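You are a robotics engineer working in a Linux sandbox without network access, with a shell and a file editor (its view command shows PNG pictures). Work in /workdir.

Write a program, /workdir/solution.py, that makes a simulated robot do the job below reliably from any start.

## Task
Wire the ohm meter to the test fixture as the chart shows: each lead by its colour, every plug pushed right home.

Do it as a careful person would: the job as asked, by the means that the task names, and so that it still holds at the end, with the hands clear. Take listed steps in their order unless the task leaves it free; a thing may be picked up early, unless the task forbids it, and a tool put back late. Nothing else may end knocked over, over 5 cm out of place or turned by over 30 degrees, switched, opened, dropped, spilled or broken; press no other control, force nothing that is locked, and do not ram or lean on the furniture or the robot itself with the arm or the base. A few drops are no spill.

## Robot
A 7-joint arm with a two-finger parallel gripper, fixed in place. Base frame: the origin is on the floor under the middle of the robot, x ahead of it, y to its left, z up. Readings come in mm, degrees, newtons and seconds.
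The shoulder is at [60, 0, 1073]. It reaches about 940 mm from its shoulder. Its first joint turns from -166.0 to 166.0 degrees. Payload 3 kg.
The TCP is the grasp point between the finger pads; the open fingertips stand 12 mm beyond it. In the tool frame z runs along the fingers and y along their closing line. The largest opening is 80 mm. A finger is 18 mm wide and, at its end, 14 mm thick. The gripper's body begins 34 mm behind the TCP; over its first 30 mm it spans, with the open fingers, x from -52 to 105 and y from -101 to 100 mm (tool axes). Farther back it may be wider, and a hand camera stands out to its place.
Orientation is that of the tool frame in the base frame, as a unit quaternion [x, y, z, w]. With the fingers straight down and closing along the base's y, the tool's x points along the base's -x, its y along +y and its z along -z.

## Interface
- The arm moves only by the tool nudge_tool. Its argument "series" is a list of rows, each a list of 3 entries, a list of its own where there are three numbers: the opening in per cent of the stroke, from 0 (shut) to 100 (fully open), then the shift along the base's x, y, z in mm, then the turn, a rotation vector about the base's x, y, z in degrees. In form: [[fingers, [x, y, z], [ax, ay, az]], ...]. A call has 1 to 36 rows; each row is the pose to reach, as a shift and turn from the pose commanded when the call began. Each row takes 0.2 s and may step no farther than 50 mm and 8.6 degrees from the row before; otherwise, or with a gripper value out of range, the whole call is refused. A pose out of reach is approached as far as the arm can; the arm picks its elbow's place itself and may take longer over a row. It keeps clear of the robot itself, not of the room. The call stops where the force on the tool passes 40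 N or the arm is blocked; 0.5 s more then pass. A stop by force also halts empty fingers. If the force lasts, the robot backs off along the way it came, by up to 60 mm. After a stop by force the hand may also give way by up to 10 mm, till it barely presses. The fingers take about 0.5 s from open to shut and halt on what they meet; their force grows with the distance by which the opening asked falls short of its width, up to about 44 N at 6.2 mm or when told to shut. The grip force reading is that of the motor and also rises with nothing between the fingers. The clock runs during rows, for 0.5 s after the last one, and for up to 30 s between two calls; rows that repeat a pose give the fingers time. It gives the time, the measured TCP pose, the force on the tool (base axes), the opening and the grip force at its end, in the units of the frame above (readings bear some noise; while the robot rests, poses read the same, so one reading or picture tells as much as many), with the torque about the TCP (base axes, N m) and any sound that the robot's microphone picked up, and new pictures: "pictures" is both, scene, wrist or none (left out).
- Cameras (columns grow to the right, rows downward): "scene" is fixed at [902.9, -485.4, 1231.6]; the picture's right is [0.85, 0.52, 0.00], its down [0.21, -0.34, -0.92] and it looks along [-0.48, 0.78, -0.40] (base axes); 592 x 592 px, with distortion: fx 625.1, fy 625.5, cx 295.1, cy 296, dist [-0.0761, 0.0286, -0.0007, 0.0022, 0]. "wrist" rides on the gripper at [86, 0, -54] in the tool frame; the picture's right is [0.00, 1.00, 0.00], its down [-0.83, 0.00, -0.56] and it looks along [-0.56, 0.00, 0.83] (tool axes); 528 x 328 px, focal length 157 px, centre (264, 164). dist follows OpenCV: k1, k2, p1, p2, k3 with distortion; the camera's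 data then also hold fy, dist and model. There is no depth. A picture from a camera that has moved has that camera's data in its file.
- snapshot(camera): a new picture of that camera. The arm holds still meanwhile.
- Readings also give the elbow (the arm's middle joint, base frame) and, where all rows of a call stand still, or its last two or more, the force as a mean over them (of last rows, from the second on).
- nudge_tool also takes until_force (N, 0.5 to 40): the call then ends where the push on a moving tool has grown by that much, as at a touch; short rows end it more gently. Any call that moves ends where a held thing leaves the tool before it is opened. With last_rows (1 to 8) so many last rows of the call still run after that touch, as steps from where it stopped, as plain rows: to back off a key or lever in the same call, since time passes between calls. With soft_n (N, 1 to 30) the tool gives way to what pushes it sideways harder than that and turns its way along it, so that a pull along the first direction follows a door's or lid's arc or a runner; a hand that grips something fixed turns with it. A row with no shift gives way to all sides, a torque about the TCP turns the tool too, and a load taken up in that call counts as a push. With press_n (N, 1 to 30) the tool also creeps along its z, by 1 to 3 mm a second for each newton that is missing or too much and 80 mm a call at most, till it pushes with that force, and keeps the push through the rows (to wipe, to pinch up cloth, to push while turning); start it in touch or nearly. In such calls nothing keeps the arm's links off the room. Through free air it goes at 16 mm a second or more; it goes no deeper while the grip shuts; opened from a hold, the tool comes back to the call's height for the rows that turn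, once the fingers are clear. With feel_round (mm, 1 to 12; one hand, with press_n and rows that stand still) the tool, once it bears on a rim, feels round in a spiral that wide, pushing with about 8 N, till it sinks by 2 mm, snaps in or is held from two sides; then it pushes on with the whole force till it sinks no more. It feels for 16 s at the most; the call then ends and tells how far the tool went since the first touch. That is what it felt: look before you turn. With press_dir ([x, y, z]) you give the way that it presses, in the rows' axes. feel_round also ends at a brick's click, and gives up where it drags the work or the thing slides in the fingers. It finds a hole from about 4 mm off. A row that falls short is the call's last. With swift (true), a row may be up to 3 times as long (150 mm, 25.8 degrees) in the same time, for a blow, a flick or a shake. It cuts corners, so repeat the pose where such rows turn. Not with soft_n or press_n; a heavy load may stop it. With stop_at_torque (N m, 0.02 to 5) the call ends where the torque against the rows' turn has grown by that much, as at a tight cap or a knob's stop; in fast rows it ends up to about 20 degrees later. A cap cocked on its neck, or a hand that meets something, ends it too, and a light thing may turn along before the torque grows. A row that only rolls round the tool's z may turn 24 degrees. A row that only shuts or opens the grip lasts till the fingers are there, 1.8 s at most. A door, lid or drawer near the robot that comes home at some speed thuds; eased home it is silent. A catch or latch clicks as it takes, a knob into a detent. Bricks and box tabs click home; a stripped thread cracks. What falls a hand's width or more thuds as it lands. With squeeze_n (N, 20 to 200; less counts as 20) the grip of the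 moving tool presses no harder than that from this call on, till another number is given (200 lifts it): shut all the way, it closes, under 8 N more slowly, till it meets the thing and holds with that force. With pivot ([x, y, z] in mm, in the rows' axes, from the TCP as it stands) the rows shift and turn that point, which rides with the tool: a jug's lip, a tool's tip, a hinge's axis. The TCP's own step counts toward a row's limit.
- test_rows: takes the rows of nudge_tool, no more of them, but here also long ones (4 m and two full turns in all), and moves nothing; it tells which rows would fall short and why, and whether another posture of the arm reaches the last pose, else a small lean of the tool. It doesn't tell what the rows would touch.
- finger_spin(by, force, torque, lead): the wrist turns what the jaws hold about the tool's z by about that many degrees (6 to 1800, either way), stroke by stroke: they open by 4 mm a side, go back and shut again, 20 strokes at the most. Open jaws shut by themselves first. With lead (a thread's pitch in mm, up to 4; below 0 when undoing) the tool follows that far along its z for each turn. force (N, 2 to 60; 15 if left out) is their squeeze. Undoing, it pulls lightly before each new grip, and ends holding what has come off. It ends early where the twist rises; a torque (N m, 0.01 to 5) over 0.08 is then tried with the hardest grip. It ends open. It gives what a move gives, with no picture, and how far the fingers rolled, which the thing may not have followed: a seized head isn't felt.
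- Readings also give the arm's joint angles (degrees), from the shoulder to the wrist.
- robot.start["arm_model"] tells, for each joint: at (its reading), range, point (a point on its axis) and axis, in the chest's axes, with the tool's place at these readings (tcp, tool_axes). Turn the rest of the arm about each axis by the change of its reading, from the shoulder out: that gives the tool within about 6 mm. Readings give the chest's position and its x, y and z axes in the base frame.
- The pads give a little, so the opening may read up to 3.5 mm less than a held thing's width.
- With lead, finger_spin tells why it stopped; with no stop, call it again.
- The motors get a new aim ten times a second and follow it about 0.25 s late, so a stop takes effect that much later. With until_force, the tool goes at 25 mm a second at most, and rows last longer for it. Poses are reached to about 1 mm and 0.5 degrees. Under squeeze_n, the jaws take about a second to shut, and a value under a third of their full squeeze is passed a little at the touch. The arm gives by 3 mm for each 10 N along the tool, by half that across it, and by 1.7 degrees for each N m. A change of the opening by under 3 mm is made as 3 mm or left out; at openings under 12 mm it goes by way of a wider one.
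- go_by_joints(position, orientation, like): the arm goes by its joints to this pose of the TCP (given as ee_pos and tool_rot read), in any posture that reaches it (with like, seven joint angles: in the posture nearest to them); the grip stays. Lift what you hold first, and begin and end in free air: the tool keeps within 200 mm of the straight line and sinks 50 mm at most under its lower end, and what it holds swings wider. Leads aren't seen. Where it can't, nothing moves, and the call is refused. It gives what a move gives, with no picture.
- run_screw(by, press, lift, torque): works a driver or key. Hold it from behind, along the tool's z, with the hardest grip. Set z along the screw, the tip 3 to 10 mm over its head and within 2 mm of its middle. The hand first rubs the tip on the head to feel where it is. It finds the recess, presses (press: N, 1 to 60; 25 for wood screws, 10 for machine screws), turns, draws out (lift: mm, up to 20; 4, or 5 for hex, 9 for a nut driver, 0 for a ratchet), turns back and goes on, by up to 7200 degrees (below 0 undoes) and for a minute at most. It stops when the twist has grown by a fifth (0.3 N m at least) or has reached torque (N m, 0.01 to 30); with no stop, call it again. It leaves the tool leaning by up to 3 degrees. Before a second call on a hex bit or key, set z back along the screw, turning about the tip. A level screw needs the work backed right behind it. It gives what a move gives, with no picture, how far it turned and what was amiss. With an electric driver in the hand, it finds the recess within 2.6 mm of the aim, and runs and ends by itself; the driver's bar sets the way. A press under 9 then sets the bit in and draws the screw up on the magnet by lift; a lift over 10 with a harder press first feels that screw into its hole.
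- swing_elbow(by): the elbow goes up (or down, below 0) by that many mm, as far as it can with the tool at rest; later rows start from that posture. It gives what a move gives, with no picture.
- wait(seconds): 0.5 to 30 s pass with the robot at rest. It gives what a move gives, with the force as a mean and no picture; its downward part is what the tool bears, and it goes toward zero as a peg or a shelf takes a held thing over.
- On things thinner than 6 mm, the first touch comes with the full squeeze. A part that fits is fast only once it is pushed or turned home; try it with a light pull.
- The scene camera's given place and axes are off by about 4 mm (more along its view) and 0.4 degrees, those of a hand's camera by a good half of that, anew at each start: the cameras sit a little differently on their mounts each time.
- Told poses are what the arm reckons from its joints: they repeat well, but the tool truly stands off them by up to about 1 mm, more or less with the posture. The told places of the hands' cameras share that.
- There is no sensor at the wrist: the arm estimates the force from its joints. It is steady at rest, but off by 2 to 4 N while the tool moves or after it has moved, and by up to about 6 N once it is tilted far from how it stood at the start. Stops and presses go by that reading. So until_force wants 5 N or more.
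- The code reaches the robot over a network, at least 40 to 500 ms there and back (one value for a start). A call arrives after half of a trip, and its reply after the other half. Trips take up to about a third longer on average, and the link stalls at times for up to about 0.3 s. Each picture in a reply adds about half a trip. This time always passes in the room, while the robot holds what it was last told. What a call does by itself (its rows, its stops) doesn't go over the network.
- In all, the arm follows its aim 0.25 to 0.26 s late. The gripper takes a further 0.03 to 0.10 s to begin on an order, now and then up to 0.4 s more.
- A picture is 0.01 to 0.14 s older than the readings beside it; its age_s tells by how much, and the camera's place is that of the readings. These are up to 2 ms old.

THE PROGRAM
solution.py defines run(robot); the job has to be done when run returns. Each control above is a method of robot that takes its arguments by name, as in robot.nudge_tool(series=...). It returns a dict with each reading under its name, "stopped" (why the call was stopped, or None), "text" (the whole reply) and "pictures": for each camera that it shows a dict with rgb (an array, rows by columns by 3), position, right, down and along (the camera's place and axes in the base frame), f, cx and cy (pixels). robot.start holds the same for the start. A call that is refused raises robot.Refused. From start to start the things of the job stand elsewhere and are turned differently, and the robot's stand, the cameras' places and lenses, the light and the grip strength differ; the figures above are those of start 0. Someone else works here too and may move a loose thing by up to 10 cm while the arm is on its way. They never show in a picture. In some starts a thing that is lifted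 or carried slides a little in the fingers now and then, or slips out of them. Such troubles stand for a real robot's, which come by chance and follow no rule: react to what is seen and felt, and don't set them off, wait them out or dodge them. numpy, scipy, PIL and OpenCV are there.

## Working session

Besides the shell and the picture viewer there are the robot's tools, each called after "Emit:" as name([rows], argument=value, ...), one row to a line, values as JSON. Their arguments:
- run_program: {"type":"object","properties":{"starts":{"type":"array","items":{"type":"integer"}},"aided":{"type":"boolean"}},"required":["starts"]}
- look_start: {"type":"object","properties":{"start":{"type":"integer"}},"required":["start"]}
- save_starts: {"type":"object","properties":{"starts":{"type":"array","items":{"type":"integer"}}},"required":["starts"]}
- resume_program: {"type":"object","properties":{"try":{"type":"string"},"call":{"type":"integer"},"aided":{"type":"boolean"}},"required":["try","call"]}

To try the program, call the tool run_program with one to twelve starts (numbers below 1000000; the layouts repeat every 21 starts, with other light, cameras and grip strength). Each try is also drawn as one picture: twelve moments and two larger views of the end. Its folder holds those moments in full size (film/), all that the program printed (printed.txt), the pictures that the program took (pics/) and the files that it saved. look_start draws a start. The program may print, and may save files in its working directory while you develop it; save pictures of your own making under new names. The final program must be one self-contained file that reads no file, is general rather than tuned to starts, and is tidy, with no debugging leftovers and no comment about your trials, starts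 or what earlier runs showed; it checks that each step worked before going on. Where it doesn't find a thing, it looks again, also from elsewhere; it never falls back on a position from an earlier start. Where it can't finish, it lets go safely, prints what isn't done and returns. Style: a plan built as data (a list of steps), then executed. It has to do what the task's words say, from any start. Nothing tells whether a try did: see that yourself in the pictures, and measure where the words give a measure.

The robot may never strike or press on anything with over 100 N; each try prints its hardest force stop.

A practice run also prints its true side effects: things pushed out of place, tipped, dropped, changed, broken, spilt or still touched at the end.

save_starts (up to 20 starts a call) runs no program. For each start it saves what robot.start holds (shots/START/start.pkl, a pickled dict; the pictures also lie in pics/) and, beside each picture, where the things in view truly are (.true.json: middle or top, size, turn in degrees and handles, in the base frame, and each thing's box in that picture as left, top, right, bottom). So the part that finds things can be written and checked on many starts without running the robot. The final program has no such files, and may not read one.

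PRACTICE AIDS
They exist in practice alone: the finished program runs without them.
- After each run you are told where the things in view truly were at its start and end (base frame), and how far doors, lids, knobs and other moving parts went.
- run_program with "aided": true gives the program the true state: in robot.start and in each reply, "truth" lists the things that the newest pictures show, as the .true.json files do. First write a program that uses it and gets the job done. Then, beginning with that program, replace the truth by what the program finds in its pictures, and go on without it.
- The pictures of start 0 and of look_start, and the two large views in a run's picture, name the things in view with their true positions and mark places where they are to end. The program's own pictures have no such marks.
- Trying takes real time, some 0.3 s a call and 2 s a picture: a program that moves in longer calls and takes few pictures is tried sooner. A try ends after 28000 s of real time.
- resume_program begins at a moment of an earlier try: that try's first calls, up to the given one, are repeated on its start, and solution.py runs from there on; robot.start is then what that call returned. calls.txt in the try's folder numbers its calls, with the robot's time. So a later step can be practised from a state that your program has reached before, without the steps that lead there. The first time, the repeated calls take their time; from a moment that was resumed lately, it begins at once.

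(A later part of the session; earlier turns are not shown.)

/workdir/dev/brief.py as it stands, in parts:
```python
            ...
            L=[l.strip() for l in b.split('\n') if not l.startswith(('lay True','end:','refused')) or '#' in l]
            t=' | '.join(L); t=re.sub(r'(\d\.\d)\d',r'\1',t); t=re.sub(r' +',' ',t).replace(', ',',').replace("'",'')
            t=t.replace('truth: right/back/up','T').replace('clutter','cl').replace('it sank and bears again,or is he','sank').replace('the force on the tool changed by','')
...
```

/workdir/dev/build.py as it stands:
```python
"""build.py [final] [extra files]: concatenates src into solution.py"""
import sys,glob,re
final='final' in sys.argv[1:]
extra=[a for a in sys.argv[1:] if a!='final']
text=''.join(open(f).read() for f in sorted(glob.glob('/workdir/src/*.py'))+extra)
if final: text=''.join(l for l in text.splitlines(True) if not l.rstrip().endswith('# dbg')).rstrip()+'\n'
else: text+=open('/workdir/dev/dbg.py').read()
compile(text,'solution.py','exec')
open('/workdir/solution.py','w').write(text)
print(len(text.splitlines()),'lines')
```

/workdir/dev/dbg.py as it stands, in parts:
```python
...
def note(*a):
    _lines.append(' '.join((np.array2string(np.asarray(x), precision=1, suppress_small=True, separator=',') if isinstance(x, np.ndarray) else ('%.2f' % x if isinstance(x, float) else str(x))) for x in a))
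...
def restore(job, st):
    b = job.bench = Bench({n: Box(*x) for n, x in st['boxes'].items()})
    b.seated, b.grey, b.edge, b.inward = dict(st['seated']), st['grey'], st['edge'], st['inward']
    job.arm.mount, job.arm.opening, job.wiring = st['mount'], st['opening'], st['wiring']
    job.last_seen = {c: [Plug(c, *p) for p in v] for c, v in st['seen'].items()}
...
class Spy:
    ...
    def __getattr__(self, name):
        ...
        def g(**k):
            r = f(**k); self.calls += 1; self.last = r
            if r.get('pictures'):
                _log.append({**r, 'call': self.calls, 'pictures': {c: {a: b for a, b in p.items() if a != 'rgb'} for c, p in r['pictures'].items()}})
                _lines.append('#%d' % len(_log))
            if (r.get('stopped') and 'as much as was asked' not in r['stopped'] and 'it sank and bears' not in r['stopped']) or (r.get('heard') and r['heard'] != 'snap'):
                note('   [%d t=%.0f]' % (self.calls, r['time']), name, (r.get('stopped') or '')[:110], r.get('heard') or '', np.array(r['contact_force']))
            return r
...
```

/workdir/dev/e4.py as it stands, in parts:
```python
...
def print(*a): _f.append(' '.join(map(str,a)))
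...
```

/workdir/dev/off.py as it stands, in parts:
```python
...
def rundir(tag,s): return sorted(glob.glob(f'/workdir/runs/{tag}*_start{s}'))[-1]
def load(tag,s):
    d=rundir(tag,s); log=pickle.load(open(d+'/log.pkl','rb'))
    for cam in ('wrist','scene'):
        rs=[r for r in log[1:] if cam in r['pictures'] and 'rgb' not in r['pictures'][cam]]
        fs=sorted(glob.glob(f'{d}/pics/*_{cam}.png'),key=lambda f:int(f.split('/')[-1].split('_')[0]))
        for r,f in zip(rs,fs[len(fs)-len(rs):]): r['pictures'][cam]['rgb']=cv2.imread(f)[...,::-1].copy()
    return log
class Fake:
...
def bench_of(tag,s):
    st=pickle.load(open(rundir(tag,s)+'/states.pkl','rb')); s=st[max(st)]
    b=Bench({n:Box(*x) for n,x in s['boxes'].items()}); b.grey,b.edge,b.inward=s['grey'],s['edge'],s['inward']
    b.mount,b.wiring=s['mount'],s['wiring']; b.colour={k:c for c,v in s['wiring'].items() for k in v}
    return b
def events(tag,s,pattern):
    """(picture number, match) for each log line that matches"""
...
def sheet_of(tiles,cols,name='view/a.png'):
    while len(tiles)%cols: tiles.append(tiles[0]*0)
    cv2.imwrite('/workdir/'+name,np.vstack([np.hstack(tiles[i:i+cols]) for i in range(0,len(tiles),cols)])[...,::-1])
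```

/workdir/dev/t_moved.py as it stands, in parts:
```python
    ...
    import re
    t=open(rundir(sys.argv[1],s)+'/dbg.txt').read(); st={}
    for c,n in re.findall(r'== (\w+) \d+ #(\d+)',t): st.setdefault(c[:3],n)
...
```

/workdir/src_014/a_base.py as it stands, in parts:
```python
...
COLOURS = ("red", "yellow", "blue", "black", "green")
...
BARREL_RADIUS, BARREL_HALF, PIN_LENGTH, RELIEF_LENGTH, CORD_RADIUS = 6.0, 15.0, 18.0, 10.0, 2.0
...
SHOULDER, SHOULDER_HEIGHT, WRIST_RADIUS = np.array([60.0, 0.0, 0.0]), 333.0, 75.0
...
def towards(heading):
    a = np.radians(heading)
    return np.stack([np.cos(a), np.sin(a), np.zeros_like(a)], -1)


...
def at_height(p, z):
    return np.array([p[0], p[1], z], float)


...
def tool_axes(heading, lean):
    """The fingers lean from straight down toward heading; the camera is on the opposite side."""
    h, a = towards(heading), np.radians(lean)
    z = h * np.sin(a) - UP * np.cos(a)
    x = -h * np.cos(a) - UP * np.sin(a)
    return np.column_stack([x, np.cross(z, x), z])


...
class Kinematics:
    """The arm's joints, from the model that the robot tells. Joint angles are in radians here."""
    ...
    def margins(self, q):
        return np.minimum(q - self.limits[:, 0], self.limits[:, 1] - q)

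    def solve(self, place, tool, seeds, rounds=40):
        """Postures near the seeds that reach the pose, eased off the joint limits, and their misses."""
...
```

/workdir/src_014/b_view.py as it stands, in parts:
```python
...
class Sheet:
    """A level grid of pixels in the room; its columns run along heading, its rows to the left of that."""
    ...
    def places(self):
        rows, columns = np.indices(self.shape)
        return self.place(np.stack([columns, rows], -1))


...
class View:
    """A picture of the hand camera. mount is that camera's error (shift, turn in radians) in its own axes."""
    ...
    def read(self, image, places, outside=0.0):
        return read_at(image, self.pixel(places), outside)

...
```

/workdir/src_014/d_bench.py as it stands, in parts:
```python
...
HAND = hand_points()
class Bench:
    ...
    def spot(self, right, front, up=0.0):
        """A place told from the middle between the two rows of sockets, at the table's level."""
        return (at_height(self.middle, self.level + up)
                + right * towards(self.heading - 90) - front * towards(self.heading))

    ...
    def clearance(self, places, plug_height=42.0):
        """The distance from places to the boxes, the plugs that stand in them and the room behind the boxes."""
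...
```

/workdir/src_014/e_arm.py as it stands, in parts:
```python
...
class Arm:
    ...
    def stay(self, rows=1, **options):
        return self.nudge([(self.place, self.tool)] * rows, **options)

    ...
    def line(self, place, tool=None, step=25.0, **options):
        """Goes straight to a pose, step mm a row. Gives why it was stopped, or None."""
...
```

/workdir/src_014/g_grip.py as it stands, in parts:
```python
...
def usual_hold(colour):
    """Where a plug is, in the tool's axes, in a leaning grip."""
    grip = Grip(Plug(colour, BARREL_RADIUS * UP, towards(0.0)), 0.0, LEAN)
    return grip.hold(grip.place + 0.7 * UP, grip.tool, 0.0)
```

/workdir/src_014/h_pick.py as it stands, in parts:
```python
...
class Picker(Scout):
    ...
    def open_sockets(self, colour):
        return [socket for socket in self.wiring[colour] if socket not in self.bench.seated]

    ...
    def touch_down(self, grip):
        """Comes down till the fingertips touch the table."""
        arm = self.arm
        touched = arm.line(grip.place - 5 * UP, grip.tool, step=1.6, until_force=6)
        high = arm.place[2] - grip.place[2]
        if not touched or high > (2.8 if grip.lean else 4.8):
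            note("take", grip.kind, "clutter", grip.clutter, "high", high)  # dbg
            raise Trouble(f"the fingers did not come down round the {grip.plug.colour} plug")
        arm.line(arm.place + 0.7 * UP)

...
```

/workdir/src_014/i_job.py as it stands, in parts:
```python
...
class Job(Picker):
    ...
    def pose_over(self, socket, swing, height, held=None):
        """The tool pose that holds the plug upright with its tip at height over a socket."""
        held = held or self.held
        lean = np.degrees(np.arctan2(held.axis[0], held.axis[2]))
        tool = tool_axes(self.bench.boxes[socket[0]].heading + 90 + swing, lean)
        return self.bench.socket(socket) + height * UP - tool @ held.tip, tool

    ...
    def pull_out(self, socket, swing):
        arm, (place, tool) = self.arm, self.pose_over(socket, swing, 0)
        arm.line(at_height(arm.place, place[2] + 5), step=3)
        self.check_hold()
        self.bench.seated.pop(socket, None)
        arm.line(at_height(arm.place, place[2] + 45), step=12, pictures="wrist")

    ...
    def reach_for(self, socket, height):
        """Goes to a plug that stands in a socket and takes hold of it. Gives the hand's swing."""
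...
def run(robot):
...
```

```bash
cd /workdir && cat > dev/blk.py <<'E'
"""blk.py tag start first_call[,first_call] [maxlen]: prints blocks"""
import sys,re,glob
d=sorted(glob.glob(f'/workdir/runs/{sys.argv[1]}*_start{sys.argv[2]}'))[-1]
for b in open(d+'/dbg.txt').read().split('\n== ')[1:]:
    w=b.split()
    if sys.argv[3]=='all' or w[1] in sys.argv[3].split(','):
        b=re.sub(r'(\d\.\d)\d',r'\1',b); b=re.sub(r' +',' ',b).replace('\n',' | ').replace("'",'').replace(', ',',').replace('clutter','cl').replace('lay True | ','L').replace('it sank and','sank').replace('.0,',',').replace('the fingers did not','F!')
        print('==',b[:int(sys.argv[4]) if len(sys.argv)>4 else 700])
E
python3 dev/blk.py 014 15 112,279,311,611; python3 dev/blk.py 014 7 75,135,171,205,339; python3 dev/blk.py 014 13 397,418,580; python3 dev/blk.py 014 2 433,446,239
python3 - <<'E'
import re,glob,collections
c={0:[],1:[]}
for f in glob.glob('/workdir/runs/01[34]_start*/dbg.txt'):
    L=open(f).read().split('\n')
    for i,l in enumerate(L):
        m=re.match(r'slide \S+ T\(ax\S+ tilt(\S+)\)',l)
        if m and L[i-1].startswith('take (40'):
            c[int(L[i-2].startswith(('loose','spot')))].append(abs(int(m.group(1))))
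for k in c: print(k,sorted(collections.Counter(c[k]).items()))
E
```

```text
== red 112 #22 | found [(u-187 d104 e131 h-74,0.0),(u-179 d82 e154 h-87,0.0)] [((0,36,12),124)] #23 | close u-181 d81 e154 h-88 0.0 moved 1.6 | take (0,36,12) cl 169.4 high 9.9 | TROUBLE F! come down round the red plug
== yellow 279 #48 | found [(u98 d229 e36 h98,0.0),(u92 d193 e76 h98,0.0)] [((0,0,-7),73),((40,0,0),7)] #49 | close u96 d228 e36 h97 0.0 moved 1.2 #50 | close u96 d228 e36 h98 0.0 moved 0.1 | take (40,0,0) cl 2.5 high 1.3 width 10.9 #51 | slide -0.1 T(ax-1 tilt-1) | carry (meter,1) 0 wound 0.0 #52 | slide -1.1 T(ax-1 tilt2) | enter 8.1 [-0. ,0.9,-8.1] : the force o | push -0.2 18.3 SNAP #53 | H m1 -0.8 T-0
== yellow 311 #54 | found [(u59 d181 e71 h-150,0.0)] [((40,0,0),4)] #55 | close u59 d180 e71 h-150 0.0 moved 0.5 | take (40,0,0) cl 3.8 high 1.2 width 10.4 #56 | slide 0.3 T(ax2 tilt0) | TROUBLE there is no way to the fixtures socket
== red 611 #101 | found [(u-59 d37 e198 h-97,0.0)] [((0,-12,12),67)] #102 | close u-60 d36 e199 h-97 0.0 moved 1.4 | take (0,-12,12) cl 0.0 high 25.9 | TROUBLE F! come down round the red plug
== green 75 #16 | found [(u-1 d100 e135 h80,0.0)] [((0,0,0),65)] #17 | close u0 d100 e134 h80 0.0 moved 1.1 | take (0,0,0) cl 73.7 high 11.4 | TROUBLE F! come down round the green plug
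== red 135 #25 | found [(u-95 d109 e125 h-91,0.0),(u-93 d69 e165 h-92,0.0)] [((0,0,0),93),((0,0,12),52)] #26 | close u-95 d69 e165 h-92 0.0 moved 1.5 | take (0,0,12) cl 0.0 high 0.5 width 10.7 | spot [12.,0.,0.] 60 29.5 #27 | loose 5.5 T(ax7) | take (40,0,0.0) cl 0.0 high 1.1 width 10.7 #28 | slide 10.1 T(ax10 tilt0) | TROUBLE the red plug sits badly in the fingers
== red 171 #29 | found [(u-74 d49 e185 h-72,0.0),(u-85 d110 e124 h-87,0.0)] [((0,0,12),55),((0,0,0),89)] #30 | close u-75 d49 e184 h-72 0.0 moved 1.5 | take (0,0,12) cl 0.0 high 0.2 width 10.7 | spot [ 12.,-24.,0.] 45 28.2 #31 | loose 4.5 T(ax5) | take (40,0,0.0) cl 0.0 high 2.2 width 10.4 #32 | slide 10.3 T(ax10 tilt0) | TROUBLE the red plug sits badly in the fingers
== red 205 #33 | found [(u-76 d114 e120 h-85,0.0),(u-38 d50 e184 h-76,0.0)] [((0,0,0),93),((0,24,12),65)] #34 | close u-40 d51 e183 h-76 0.0 moved 2.0 | take (0,24,12) cl 0.0 high -0.8 width 10.7 | spot [-12.,0.,0.] 45 31.8 #35 | close u-46 d59 e175 h-73 0.0 moved 4.8 #36 | close u-47 d58 e176 h-73 0.0 moved 0.9 | take (0,12,12) cl 0.0 high -0.1 width 10.7 | spot [ 36.,-60.,0.] 30 33.4 #37 | loose 3.0 T(ax4) | take (40,0,0.0) cl 0.0 high 1.2 width 10.7 #38 | slide 5.5 T(ax5 tilt-2) | TROUBLE the red plug sits badly in the fingers
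== yellow 339 #51 | found [(u-3 d10 e227 h-167,0.0),(u83 d204 e41 h180,0.0)] [((40,0,0),1)] #52 | close u83 d204 e41 h180 0.0 moved 0.1 | take (40,0,0) cl 0.6 high 0.7 width 10.7 #53 | slide 0.7 T(ax0 tilt0) | carry (meter,1) 12 wound 0.0 #54 | slide -1.1 T(ax-1 tilt1) | enter 8.4 [-0.6,0.3,-8.4]  | push -1.4 25.5 SNAP #55 | H m1 0.0 T-0
== black 397 #60 | found [(u-23 d114 e120 h-171,0.0)] [((40,-7,0),8)] #61 | close u-24 d114 e120 h-167 0.0 moved 0.9 | take (40,0,0) cl 0.1 high 0.5 width 11.1 #62 | slide -6.9 T(ax-8 tilt-1) | TROUBLE the black plug sits badly in the fingers
== black 418 #63 | found [(u-28 d113 e121 h-168,0.0)] [((40,7,0),6)] #64 | close u-28 d113 e121 h-167 0.0 moved 0.6 | take (40,7,0) cl 0.0 high 0.5 width 10.9 #65 | slide None T(ax-9 tilt0) | TROUBLE the black plug sits badly in the fingers
== blue 580 #91 #92 #93 | found [(u107 d53 e214 h167,0.0)] [((0,0,-7),55)] #94 | close u108 d56 e210 h164 0.0 moved 6.0 | take (0,0,-7) cl 0.0 high 0.8 width 11.1 | spot [-60.,-36.,0.] 0 17.7 #95 | loose -8.5 T(ax-9) | take (40,0,0.0) cl 0.0 high 0.5 width 11.1 #96 | slide -4.3 T(ax-5 tilt0) | carry (meter,2) 0 wound 0.0 #97 | slide -5.5 T(ax-6 tilt1) | enter 6.8 [-0.1,0.3,-6.8]  | push -0.7 23.7 SNAP #98 | H m2 0.8 T-0
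== red 239 #37 | found [(u-1 d93 e143 h-115,0.0)] [((0,0,12),50)] #38 | close u-2 d92 e143 h-114 0.0 moved 1.1 | take (0,0,12) cl 3.3 high 0.2 width 10.7 | spot [ 24.,-84.,0.] 30 34.5 #39 | loose 13.0 T(ax12) | take (40,0,0.0) cl 0.0 high 3.8 | TROUBLE F! come down round the red plug
== black 433 #64 | found [(u-17 d143 e92 h159,0.1)] [((40,0,0),16)] #65 | close u-18 d143 e91 h158 0.0 moved 0.6 | take (40,0,0) cl 18.7 high 3.6 | TROUBLE F! come down round the black plug
== black 446 #66 | found [(u-17 d143 e92 h159,0.0)] [((0,0,0),57)] #67 | close u-17 d144 e91 h160 0.1 moved 1.0 | take (0,0,0) cl 53.2 high 11.8 | TROUBLE F! come down round the black plug
0 [(0, 149), (1, 42), (2, 10), (3, 5), (4, 2), (5, 2), (6, 2), (8, 1), (12, 1), (13, 1), (14, 1), (18, 1)]
1 [(0, 55), (1, 23), (2, 13), (3, 3), (4, 3), (5, 3), (7, 1), (8, 2), (11, 1), (14, 1)]
```

```bash
cd /workdir && cat dev/track.py dev/off.py; python3 dev/track.py 014 13 blue | head -20; python3 dev/track.py 014 17 blue | head -12;  python3 dev/track.py 014 7 yellow | head -14; python3 dev/track.py 014 2 yellow | head -12
```

```text
"""track.py tag start colour: true places (u, front, z over table) of a lead's plugs whenever they changed"""
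exec(open('/workdir/dev/off.py').read())
tag,s,c=sys.argv[1:4]; b=bench_of(tag,s); log=pickle.load(open(rundir(tag,s)+'/log.pkl','rb')); seen=[]; out=[]
for i,r in enumerate(log):
    P=[np.array(t['centre'],float) for t in r.get('truth',[]) if t['name']==c+' plug']
    new=[p for p in P if all(np.linalg.norm(p-q)>15 for q in seen)]
    if new: out.append('#%d '%i+' '.join('(%d,%d,%d)'%((p-b.middle)@towards(b.heading-90),-(p-b.middle)@towards(b.heading),p[2]-740) for p in new)); seen+=new
print(' '.join(out))
import sys,glob,pickle,time
src=''.join(open(f).read() for f in sorted(glob.glob('/workdir/src/*.py')))
def note(*a): pass
def keep(*a): pass
exec(src)
np.set_printoptions(precision=1,suppress=True,linewidth=200)
def rundir(tag,s): return sorted(glob.glob(f'/workdir/runs/{tag}*_start{s}'))[-1]
def load(tag,s):
    d=rundir(tag,s); log=pickle.load(open(d+'/log.pkl','rb'))
    for cam in ('wrist','scene'):
        rs=[r for r in log[1:] if cam in r['pictures'] and 'rgb' not in r['pictures'][cam]]
        fs=sorted(glob.glob(f'{d}/pics/*_{cam}.png'),key=lambda f:int(f.split('/')[-1].split('_')[0]))
        for r,f in zip(rs,fs[len(fs)-len(rs):]): r['pictures'][cam]['rgb']=cv2.imread(f)[...,::-1].copy()
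    return log
class Fake:
    def __init__(s,start): s.start=start
def replay_survey(log):
    """rebuilds the bench from a survey log whose last pictures are: 4 box views, 3 table views, chart"""
    sc=Scout(Fake(log[0])); L=log[1:]; boxes={}
    while len(boxes)<2:
        boxes={**find_rows(View(L.pop(0),np.zeros(6)),795),**boxes}
    sc.bench=Bench(boxes)
    for name in boxes:
        for k in range(2): sc.measure(View(L.pop(0),sc.arm.mount),[name])
    views=[sc.bench.prepare(View(L.pop(0),sc.arm.mount)) for _ in range(3)]
    sc.bench.find_edge(views)
    return sc,views,L
def topdown(bench,views,scale=0.8,z=4):
    sheet=Sheet(bench.spot(0,110,z),bench.heading-90,600,200,scale); P=sheet.places()
    d=np.array([np.linalg.norm(P-v.place,axis=-1)+1e4*~v.shows(P) for v in views]); im=np.array([v.read(v.rgb,P) for v in views])
    im=np.take_along_axis(im,d.argmin(0)[None,...,None],0)[0]
    return sheet,np.ascontiguousarray((np.clip(im,0,1)*255).astype(np.uint8))
def bench_of(tag,s):
    st=pickle.load(open(rundir(tag,s)+'/states.pkl','rb')); s=st[max(st)]
    b=Bench({n:Box(*x) for n,x in s['boxes'].items()}); b.grey,b.edge,b.inward=s['grey'],s['edge'],s['inward']
    b.mount,b.wiring=s['mount'],s['wiring']; b.colour={k:c for c,v in s['wiring'].items() for k in v}
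    return b
def events(tag,s,pattern):
    """(picture number, match) for each log line that matches"""
    import re
    n=0
    for line in open(rundir(tag,s)+'/dbg.txt'):
        m=re.match(pattern,line.strip())
        if m: yield n,m
        p=re.findall(r'#(\d+)',line)
        if p: n=int(p[-1])
def sheet_of(tiles,cols,name='view/a.png'):
    while len(tiles)%cols: tiles.append(tiles[0]*0)
    cv2.imwrite('/workdir/'+name,np.vstack([np.hstack(tiles[i:i+cols]) for i in range(0,len(tiles),cols)])[...,::-1])
#0 (423,183,6) (385,178,6) #16 (175,182,9) #21 (325,154,6) (-7,32,29) #22 (3,55,7) #27 (-4,37,7) #30 (173,69,17) (9,17,13) #31 (15,44,14) #79 (-9,60,14) #84 (97,77,15) #95 (94,135,6) #96 (94,130,72) #97 (-127,15,127) (-22,68,9) #98 (-126,14,66)
#0 (410,28,6) (377,50,6) #51 (412,26,72) #52 (161,2,124) #53 (162,1,66) #76 (329,63,6) #80 (329,63,70) #81 (-121,-2,124) #85 (328,83,6) #86 (328,81,72) #88 (-118,-1,141) #149 (311,80,6) #152 (89,86,12)
#0 (116,210,6) (105,175,6) #14 (100,149,7) #22 (83,152,8) #23 (81,235,6) (-3,46,11) #53 (83,235,71) #54 (-160,6,126) #55 (-160,5,66) #96 (-3,33,21)
#0 (37,246,6) (37,206,6) #27 (39,222,6) #151 (60,188,6) #154 (51,163,9) (46,224,72) #155 (-79,93,8) (-167,9,125) #156 (-167,9,66) #159 (-41,179,6) #160 (-40,181,71) #161 (47,2,125) #162 (47,1,66)
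```

```bash
cd /workdir && sed -n 1,400p src/d_bench.py
```

```text
# ---------------------------------------------------------------- the bench

def hand_points():
    """Points on the hand's body, on the block and the camera at its sides, and on the wrist."""
    body = [(side * x, y, z) for z, x in ((-34, 19), (-48, 23), (-64, 26), (-84, 30), (-104, 32))
            for side in (-1, 0, 1) for y in np.linspace(-102, 102, 21)]
    camera = [(x, y, z) for x, z in ((97, -46), (75, -60), (110, -67), (89, -81), (60, -86)) for y in (-14, 0, 14)]
    wrist = [(*(52 * towards(a)[:2]), z) for a in np.arange(0, 360, 45.0) for z in (-110, -150, -200)]
    return np.vstack([body, corners((-52, -38), (-14, 0, 14), (-44, -64, -84)), camera, wrist])


def finger_points(opening):
    sides = [corners((-9, 9), side * (opening / 2 + np.array(ys)), (z,))
             for side in (-1, 1) for z, ys in ((12, (0, 14)), (-6, (0, 15)), (-25, (8, 26)))]
    return np.vstack(sides)


HAND = hand_points()


class Bench:
    """What is known of the table and the instruments on it."""

    def __init__(self, boxes):
        self.boxes, self.seated = boxes, {}
        self.grey, self.edge, self.inward = None, None, None
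        self.felt_level = None

    @property
    def level(self):
        if self.felt_level is not None:
            return self.felt_level
        return float(np.mean([box.middle[2] for box in self.boxes.values()])) - BOX_HEIGHT - 1

    @property
    def heading(self):
        """From the front of the bench toward its back."""
        return self.boxes["meter"].heading + 90 if self.inward is None else heading_of(self.inward)

    @property
    def middle(self):
        return np.mean([box.middle for box in self.boxes.values()], 0)

    def spot(self, right, front, up=0.0):
        """A place told from the middle between the two rows of sockets, at the table's level."""
        return (at_height(self.middle, self.level + up)
                + right * towards(self.heading - 90) - front * towards(self.heading))

    def socket(self, name):
        return self.boxes[name[0]].sockets()[name[1]]

    def inside_edge(self, places):
        return (places - self.edge) @ self.inward

    def from_boxes(self, places):
        return np.minimum.reduce([box.distance(places) for box in self.boxes.values()])

    def clearance(self, places, plug_height=42.0):
        """The distance from places to the boxes, the plugs that stand in them and the room behind the boxes."""
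        gaps = [self.from_boxes(places)]
        for name in self.seated:
            offset = places - self.socket(name)
            gaps.append(np.hypot(np.linalg.norm(offset[..., :2], axis=-1),
                                 np.maximum(offset[..., 2] - plug_height, 0)) - BARREL_RADIUS)
        local = (places - self.boxes["fixture"].middle) @ self.boxes["fixture"].axes
        gaps.append(np.maximum.reduce([abs(local[..., 0]) - 60, 35 - local[..., 1], local[..., 2] - 24]))
        offset = places - self.spot(0, -BOX_BACK)
        gaps.append(np.maximum(-offset @ towards(self.heading), abs(offset @ towards(self.heading - 90)) - 300))
        return np.minimum.reduce(gaps)

    def prepare(self, view):
        """Gives a view its colour maps and the mask of what isn't hidden by the hand or the instruments."""
        hidden = np.zeros(view.open.shape, bool)
        for name, box in self.boxes.items():
            tops = [self.socket(s) + UP * 45 for s in self.seated if s[0] == name]
            outline = np.vstack([box.corners(1.5)] + tops)
            if ((outline - view.place) @ view.axes[:, 2]).max() > 10:
                hidden |= view.hull(clipped(outline, view), 1)
        view.usable = (view.open > 0) & ~hidden
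        view.table = view.usable.astype(np.float32)
        places = Sheet(self.spot(0, 110), self.heading - 90, 450, 70, 0.15).places().reshape(-1, 3)
        places = places[view.read(view.table, places) > 0.99]
        if len(places) > 60:
            self.grey = np.median(view.read(view.rgb, places), 0)
        view.tints = tints_of(view, self.grey)
        view.busy = np.clip(np.maximum.reduce(list(view.tints.values())) * 2 - 0.5, 0, 1) * view.table
        return view

    def find_edge(self, views):
        """The table's front edge: the first long straight step in brightness ahead of the instruments."""
        best = 0.0
        for heading in self.boxes["meter"].heading + np.arange(-20, 20.1, 0.5):
            sheet = Sheet(self.spot(0, 290), heading, 400, 190, 0.5)
            places, steps = sheet.places()[:, ::4], []
            for view in views:
                bright = np.log(view.read(view.rgb, places).mean(-1) + 0.05)
                shown = view.read(view.table, places) > 0.99
                steps.append(np.where(shown[4:] & shown[:-4], bright[4:] - bright[:-4], np.nan))
            steps = np.hstack(steps)
            steps[np.isfinite(steps).mean(1) < 0.3] = 0
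            profile = ndimage.gaussian_filter1d(abs(np.nanmedian(steps, 1)), 1)
            if profile.max() > best:
                best, peaks = profile.max(), profile == ndimage.maximum_filter1d(profile, 5)
                row = np.nonzero(peaks & (profile > 0.5 * best))[0].max() + 2
                edge = sheet.place([sheet.middle[0], row]), sheet.left
        if best < 0.04:
            return False
        self.edge, self.inward = edge
        return True

    def cover(self, view, colour, places):
        return view.read(view.tints[colour] * view.table, places)

    def clutter(self, view, places):
        """How many square mm of a grid of places, 1.5 mm apart, have a lead on them."""
        return 2.25 * float(view.read(view.busy, places).sum())

    def find_plugs(self, colour, view, centre=None, reach=260):
        """The plugs of a colour that lie on the table within reach of centre, or of the camera's foot."""
        centre = view.place if centre is None else centre
        sheet = Sheet(at_height(centre, self.level + BARREL_RADIUS), 0, reach, reach)
        places, plugs = sheet.places(), []
        on_table = (self.inside_edge(places) > -12) & (self.from_boxes(places) > 2)
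        cover = self.cover(view, colour, places) * on_table * (np.linalg.norm(places - centre, axis=-1) < 1.4 * reach)
        for guess in barrel_shapes(colour, cover.astype(np.float32), sheet)[:4]:
            plug = fit_lying_plug(guess, [view], 0.3)
            if (plug.misfit < MISFITS.get(colour, 0.085) and self.inside_edge(plug.middle) > 0
                    and self.from_boxes(plug.middle) > BARREL_RADIUS and self.cord_behind(plug, view)
                    and all(np.linalg.norm(plug.middle - other.middle) > 11 for other in plugs)):
                plugs.append(plug)
        return sorted(plugs, key=lambda plug: plug.misfit)

    def find_cords(self, colour, view):
        """Straight stretches of a cord on the table, each told like a plug, and the lumps of its colour."""
        sheet = Sheet(at_height(view.place, self.level + CORD_RADIUS), 0, 300, 300)
        places, headings = sheet.places(), np.arange(0, 180, 7.5)
        cover = (self.cover(view, colour, places) * (self.inside_edge(places) > 0)).astype(np.float32)
        thin, thick = cv2.GaussianBlur(cover, (0, 0), 1.5), cv2.GaussianBlur(cover, (0, 0), 4)
        spots = places[(thin == ndimage.maximum_filter(thin, 11)) & (thin > 0.35) & (thick < 0.45)
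                       & (self.inside_edge(places) > 12) & (self.from_boxes(places) > 25)]
        lumps = places[(thick == ndimage.maximum_filter(thick, 15)) & (thick > 0.6) & (self.from_boxes(places) > 4)]
        if len(spots) == 0:
            return [], lumps
        rays = towards(headings)[:, None] * np.arange(-14, 15, 2)[:, None]
        along = read_at(cover, sheet.pixel(spots[:, None, None] + rays)).mean(-1)
        return [Plug(colour, spot, towards(headings[a.argmax()])) for spot, a in zip(spots, along) if a.max() > 0.4], lumps

    def cord_behind(self, plug, view):
        """Whether the barrel has free table at its sides or a cord of its colour at its back."""
        side = np.cross(UP, plug.axis)
        sides = plug.middle + corners((-8, 0, 8), (-12, 12), (0,)) @ np.array([plug.axis, side, UP])
        return view.read(view.table, sides).mean() > 0.45 and view.read(view.tints[plug.colour], sides).mean() < 0.4


def clipped(places, view):
    """Points that span the part of the convex body places which lies ahead of the camera."""
    depth = (places - view.place) @ view.axes[:, 2] - 10
    cuts = [places[a] + (places[b] - places[a]) * depth[a] / (depth[a] - depth[b])
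            for a in np.nonzero(depth > 0)[0] for b in np.nonzero(depth <= 0)[0]]
    return np.vstack([places[depth > 0]] + cuts)
```

```bash
cd /workdir && cat > dev/starts.py <<'E'
exec(open('/workdir/dev/off.py').read())
tiles=[]
for s in sys.argv[2].split(','):
    b=bench_of(sys.argv[1],s); log=load(sys.argv[1],s)
    n=next(events(sys.argv[1],s,'mount'))[0]
    views=[View(r,b.mount) for r in log[n+1:n+4]]
    sheet=Sheet(b.spot(30,150,3),b.heading-90,530,140,0.9); P=sheet.places()
    d=np.array([np.linalg.norm(P-v.place,axis=-1)+1e4*(v.read(v.open.astype(np.float32),P)<0.99) for v in views]); im=np.array([v.read(v.rgb,P) for v in views])
    im=np.take_along_axis(im,d.argmin(0)[None,...,None],0)[0]
    im=np.ascontiguousarray((np.clip(im[::-1],0,1)*255).astype(np.uint8)); cv2.putText(im,s,(4,20),0,0.6,(255,0,255)); tiles.append(im)
sheet_of(tiles,2)
E
python3 dev/starts.py 014 1,2,7,13,15,17,18,20
```

```text
(no output)
```

View /workdir/view/a.png

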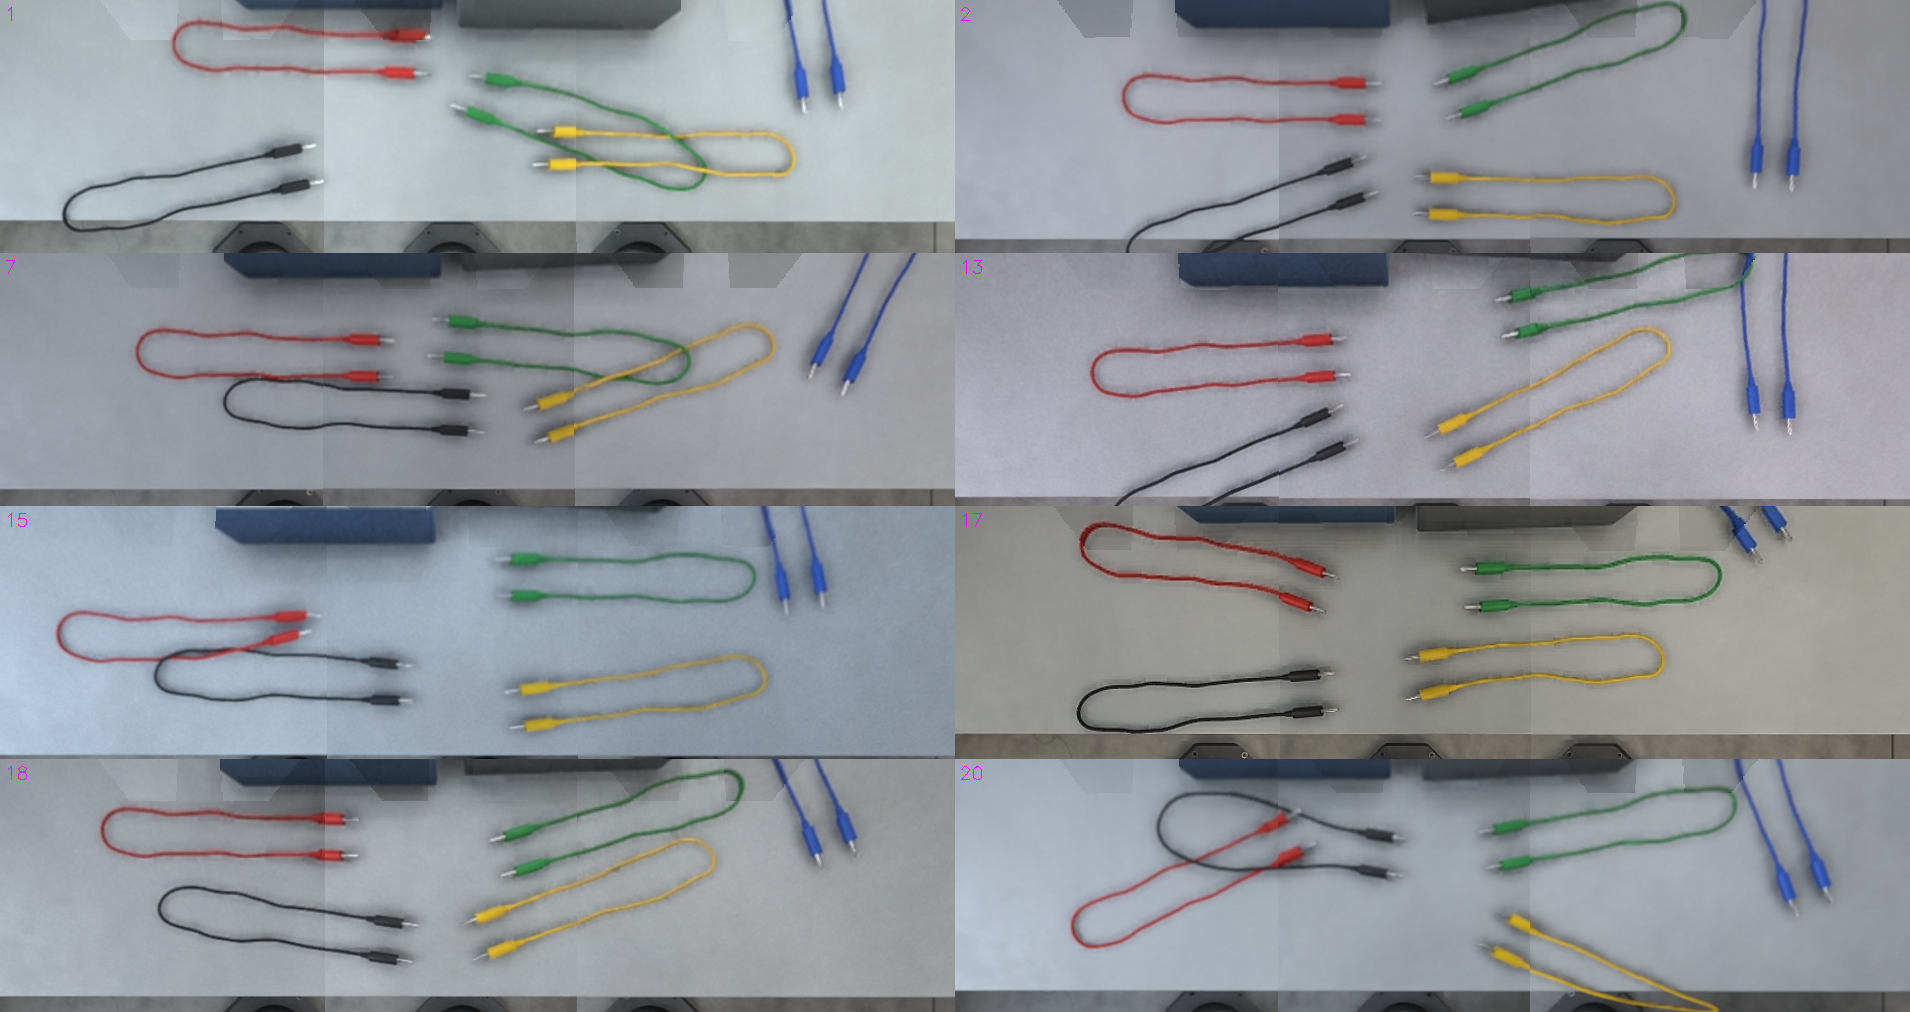

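```bash
cd /workdir && cat > dev/x_hang.py <<'E'
def resume(robot):
    import pickle
    job = Job(robot); arm = job.arm
    st = STATE
    restore(job, st); bench = job.bench
    colour = next(c for c in COLOURS if len(job.open_sockets(c)) == 1)
    socket = next(s for s in job.wiring[colour] if s in bench.seated)
    swing = job.reach_for(socket, 0); job.pull_out(socket, swing)
    def shot(): arm.stay(pictures="both")
    for h in (350, 500, 650):
        s = arm.line(at_height(arm.place, bench.level + h) - 50 * towards(bench.heading), step=12, until_force=7); note("up", h, s, arm.place); shot()
    spot = bench.spot(-100, 150)
    tool = tool_axes(bench.heading - 60, 0)
    s = arm.line(at_height(spot, bench.level + 620), tool, step=15); note("over", s, arm.place); shot()
    arm.robot.wait(seconds=2); shot()
    for k in range(1, 5):
        s = arm.line(at_height(spot, bench.level + 620 - 90 * k) + 70 * max(0, k - 1) * towards(bench.heading - 90), step=12); note("down", s, arm.place); shot()
E
cat > dev/mkres.py <<'E'
"""mkres.py tag start call file: builds a solution that resumes with the state of that call"""
import sys,pickle,glob,subprocess,numpy as np
d=sorted(glob.glob(f'/workdir/runs/{sys.argv[1]}*_start{sys.argv[2]}'))[-1]
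st=pickle.load(open(d+'/states.pkl','rb'))[int(sys.argv[3])]
open('/workdir/dev/_state.py','w').write('import pickle\nSTATE = pickle.loads(%r)\n'%pickle.dumps(st))
subprocess.run(['python3','/workdir/dev/build.py','/workdir/dev/_state.py']+sys.argv[4:])
E
python3 dev/mkres.py 014 7 366 dev/x_hang.py
```

```text
1806 lines
```

Emit:
resume_program(try="014_start7", call=366, aided=true)

```text
start 7: the program ran to its end; ended at 656 s after 25 calls; force stops 0; side effects: ts yellow lead a is still touched; picture: runs/015_start7/film.png
truly, at the start (base frame, mm): red lead middle [139.0, 625.0, 742.0]; red plug middle [255.0, 530.0, 746.0], turned -125.0 degrees; red plug middle [226.0, 502.0, 746.0], turned -132.0 degrees; yellow lead middle [471.0, 264.0, 743.0]; yellow plug middle [328.0, 311.0, 746.0], turned -138.0 degrees; yellow plug middle [345.0, 344.0, 746.0], turned 10.0 degrees; blue lead middle [742.0, 193.0, 742.0]; blue plug middle [607.0, 128.0, 746.0], turned 116.0 degrees; blue plug middle [595.0, 166.0, 746.0], turned 129.0 degrees; black lead middle [170.0, 515.0, 742.0]; black plug middle [283.0, 418.0, 746.0], turned -13.0 degrees; black plug middle [254.0, 391.0, 746.0], turned -110.0 degrees; green lead middle [417.0, 348.0, 743.0]; green plug middle [307.0, 450.0, 746.0], turned 40.0 degrees; green plug middle [338.0, 475.0, 746.0], turned 40.0 degrees; ohm meter middle [332.0, 651.0, 767.0], turned -45.0 degrees
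truly, at the end (base frame, mm): red lead middle [230.0, 535.0, 743.0]; red plug middle [354.0, 427.0, 746.0], turned -91.0 degrees; red plug middle [235.0, 442.0, 746.0], turned 50.0 degrees; yellow lead middle [329.0, 324.0, 836.0]; yellow plug middle [363.0, 359.0, 985.0], turned -51.0 degrees; yellow plug middle [248.0, 448.0, 746.0], turned -123.0 degrees; blue lead middle [742.0, 193.0, 742.0]; blue plug middle [607.0, 128.0, 746.0], turned 116.0 degrees; blue plug middle [595.0, 166.0, 746.0], turned 129.0 degrees; black lead middle [462.0, 551.0, 824.0]; black plug middle [334.0, 595.0, 806.0], turned 37.0 degrees; black plug middle [543.0, 408.0, 806.0], turned 57.0 degrees; green lead middle [446.0, 502.0, 866.0]; green plug middle [483.0, 462.0, 806.0], turned 99.0 degrees; green plug middle [362.0, 567.0, 807.0], turned 49.0 degrees; test fixture middle [510.0, 490.0, 777.0], turned -43.0 degrees
```

```bash
cd /workdir && cat runs/015_start7/dbg.txt | cut -c1-120; cat > dev/scenes.py <<'E'
"""scenes.py rundir x0,y0,x1,y1 cols [scale]"""
import sys,glob,cv2,numpy as np
fs=sorted(glob.glob(f'/workdir/runs/{sys.argv[1]}/pics/*_scene.png'),key=lambda f:int(f.split('/')[-1].split('_')[0]))
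x0,y0,x1,y1=map(int,sys.argv[2].split(',')); cols=int(sys.argv[3]); k=float(sys.argv[4]) if len(sys.argv)>4 else 1
T=[cv2.resize(cv2.imread(f)[y0:y1,x0:x1],None,fx=k,fy=k,interpolation=cv2.INTER_CUBIC) for f in fs]
while len(T)%cols: T.append(T[0]*0)
cv2.imwrite('/workdir/view/a.png',np.vstack([np.hstack(T[i:i+cols]) for i in range(0,len(T),cols)]))
E
python3 dev/scenes.py 015_start7 120,0,480,400 5
```

```text
   [6 t=608] nudge_tool  pop [ 1.6, 1. ,-1.7] #1
up 350 None [ 237. , 607.9,1089.2] #2
up 500 None [ 201.5, 572.6,1240.2] #3
up 650 None [ 166.1, 537.5,1389.7] #4
over None [ 218., 507.,1360.] #5 #6
down None [ 217.7, 506.8,1269.4] #7
down None [ 267.2, 457.4,1179.2] #8
down None [ 317.5, 408.4,1090.6] #9
down None [366.3,358.3,999.3] #10
end: calls 25 time 656.10 cpu 1.38
```

View /workdir/view/a.png

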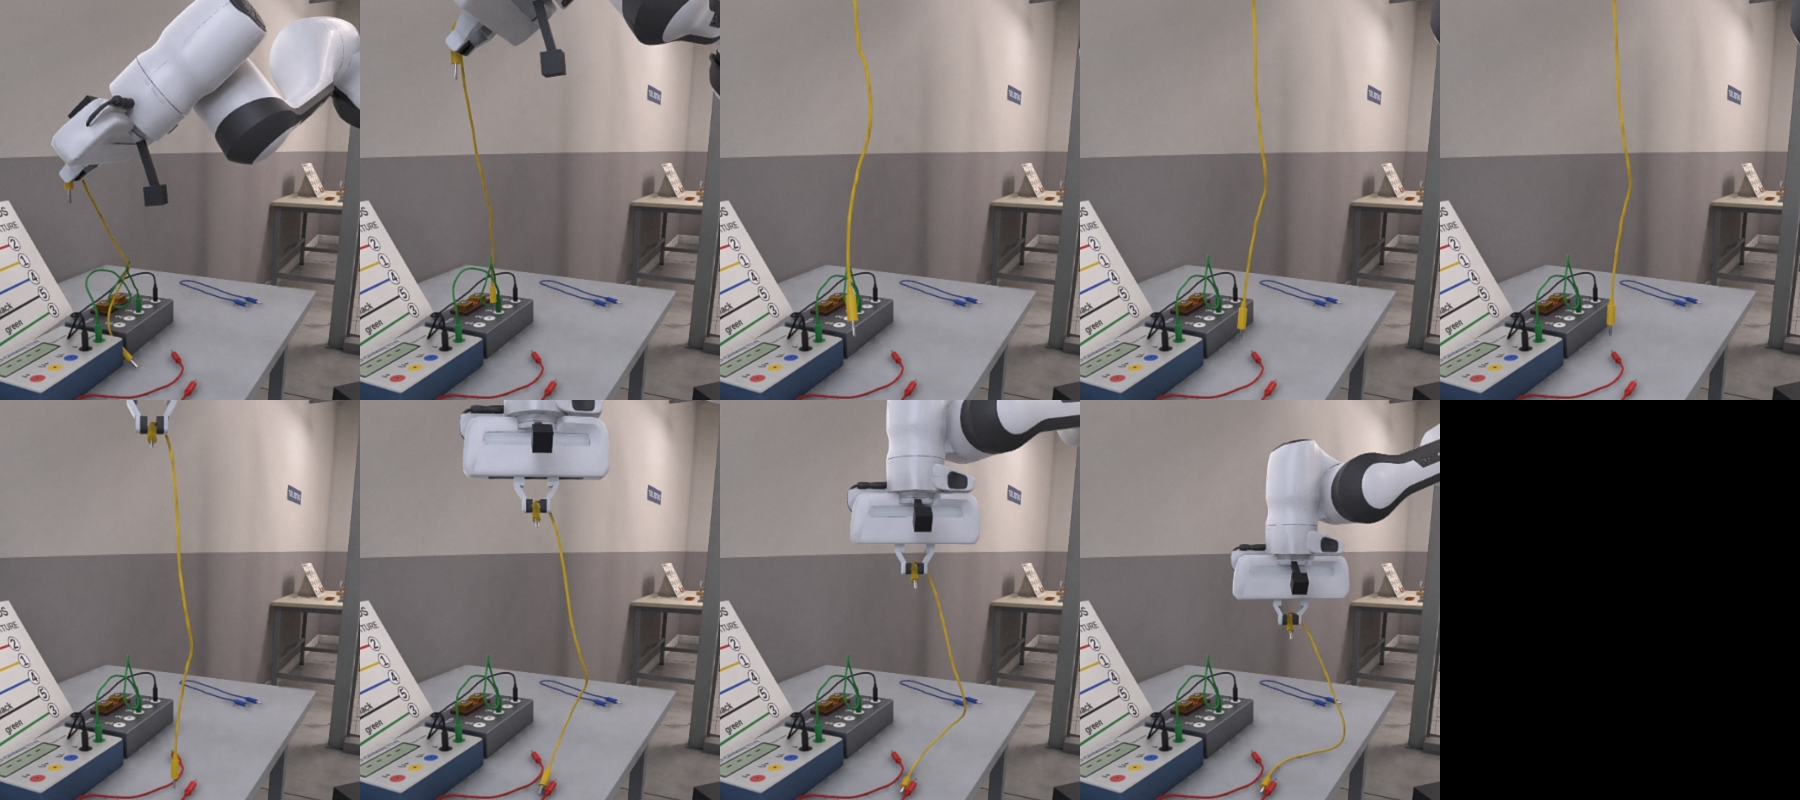

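```bash
cd /workdir && cat > dev/t_reach.py <<'E'
exec(open('/workdir/dev/off.py').read())
log=pickle.load(open(rundir('015',7)+'/log.pkl','rb'))
for r in log[1:]:
    print(np.round(r['ee_pos']),[ (t['centre'],t['tilt']) for t in r['truth'] if t['name']=='yellow plug'])
log=pickle.load(open(rundir('014',7)+'/log.pkl','rb')); K=Kinematics(log[0]); print(np.degrees(K.limits).round().tolist())
for h in (150,250,400,600,680):
    row=[]
    for r in (250,300,350,400,500,600,700,780):
        ok=[]
        for lean in range(-20,91,10):
            p=at_height(SHOULDER+r*towards(45.),740+h); T=tool_axes(45.,lean)
            q,m=K.solve(p,T,[np.radians([45,20,0,110,0,40,0])],60)
            if m[0]<1 and np.degrees(K.margins(q).min())>12 and abs(q[0,2])<0.6: ok.append(lean)
        row.append('%d:%s'%(r,(min(ok),max(ok)) if ok else '-'))
    print(h,' '.join(row))
for tag,ss in (('013',(0,3,5,6,8,9,10,11)),('014',(1,2,7,12,13,14,15,16,17,18,19,20))):
  for s in ss:
    job=Job(Fake(log[0])); b=job.bench=bench_of(tag,s); out=[]
    allS=[(n,i) for n in b.boxes for i in range(5)]
    for sock in allS:
        b.seated={k:'red' for k in allS if k!=sock}; held=usual_hold('red')
        room={sw:b.clearance((lambda st:st[0]+HAND@st[1].T)(job.pose_over(sock,sw,-PIN_LENGTH,held))).min() for sw in (0,12,-12,24,-24,36,-36,48,-48)}
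        if room[0]<6: out.append((sock[0][0]+str(sock[1]),{k:round(v) for k,v in room.items() if v>3 or k==0}))
    f=(b.boxes['fixture'].middle-b.boxes['meter'].middle)@b.boxes['meter'].axes
    if out: print(s,f.round(),round(b.boxes['fixture'].heading-b.boxes['meter'].heading),out)
E
python3 dev/t_reach.py
```

```text
[273. 644. 880.] [([278.0, 652.0, 868.0], 0), ([359.0, 512.0, 755.0], 61)]
[ 237.  608. 1089.] [([242.0, 616.0, 1077.0], 0), ([363.0, 518.0, 757.0], 55)]
[ 201.  573. 1240.] [([207.0, 581.0, 1228.0], 0), ([451.0, 481.0, 840.0], 7)]
[ 166.  538. 1390.] [([171.0, 545.0, 1377.0], 2), ([101.0, 569.0, 937.0], 26)]
[ 218.  507. 1360.] [([215.0, 508.0, 1345.0], 52), ([214.0, 496.0, 876.0], 14)]
[ 218.  507. 1360.] [([215.0, 508.0, 1345.0], 52), ([226.0, 479.0, 875.0], 11)]
[ 218.  507. 1270.] [([214.0, 508.0, 1254.0], 52), ([226.0, 473.0, 785.0], 10)]
[ 267.  457. 1179.] [([264.0, 458.0, 1164.0], 52), ([246.0, 449.0, 753.0], 65)]
[ 317.  408. 1091.] [([314.0, 409.0, 1076.0], 52), ([248.0, 448.0, 746.0], 90)]
[ 366.  358. 1000.] [([363.0, 359.0, 985.0], 52), ([248.0, 448.0, 746.0], 90)]
[[-164.0, 164.0], [-99.0, 99.0], [-164.0, 164.0], [6.0, 174.0], [-164.0, 164.0], [-33.0, 179.0], [-209.0, 119.0]]
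150 250:- 300:(-20, -20) 350:(-20, -10) 400:(-20, 0) 500:(-20, 30) 600:(-20, 30) 700:(-20, 40) 780:(0, 50)
250 250:- 300:(-20, -10) 350:(-20, 0) 400:(-20, 10) 500:(-20, 40) 600:(-20, 40) 700:(-20, 50) 780:(0, 50)
400 250:(-20, 10) 300:(-20, 10) 350:(-20, 20) 400:(-20, 30) 500:(-20, 60) 600:(-20, 60) 700:(-10, 60) 780:(10, 60)
600 250:(-20, 50) 300:(-20, 60) 350:(-20, 70) 400:(-20, 80) 500:(-20, 80) 600:(0, 80) 700:(20, 80) 780:(40, 80)
680 250:(-20, 80) 300:(-20, 80) 350:(-20, 90) 400:(-20, 90) 500:(0, 90) 600:(10, 80) 700:(30, 90) 780:(50, 90)
0 [255.   4.   0.] -12 [('f0', {0: 0, 12: 9, -36: 5})]
3 [245.   9.  -0.] -7 [('f0', {0: 2, 12: 11})]
5 [242.  23.  -0.] -5 [('f0', {0: -3, 12: 10})]
6 [243.  -1.   0.] -10 [('f0', {0: 1, 12: 11})]
8 [247.  41.  -0.] 3 [('f0', {0: -2, 12: 11})]
9 [246.   1.   0.] -15 [('f0', {0: -2, 12: 4})]
13 [254.  32.  -0.] -3 [('f0', {0: -1, 12: 9, -36: 4})]
15 [251.  42.  -0.] -4 [('f0', {0: 1, -24: 3})]
```

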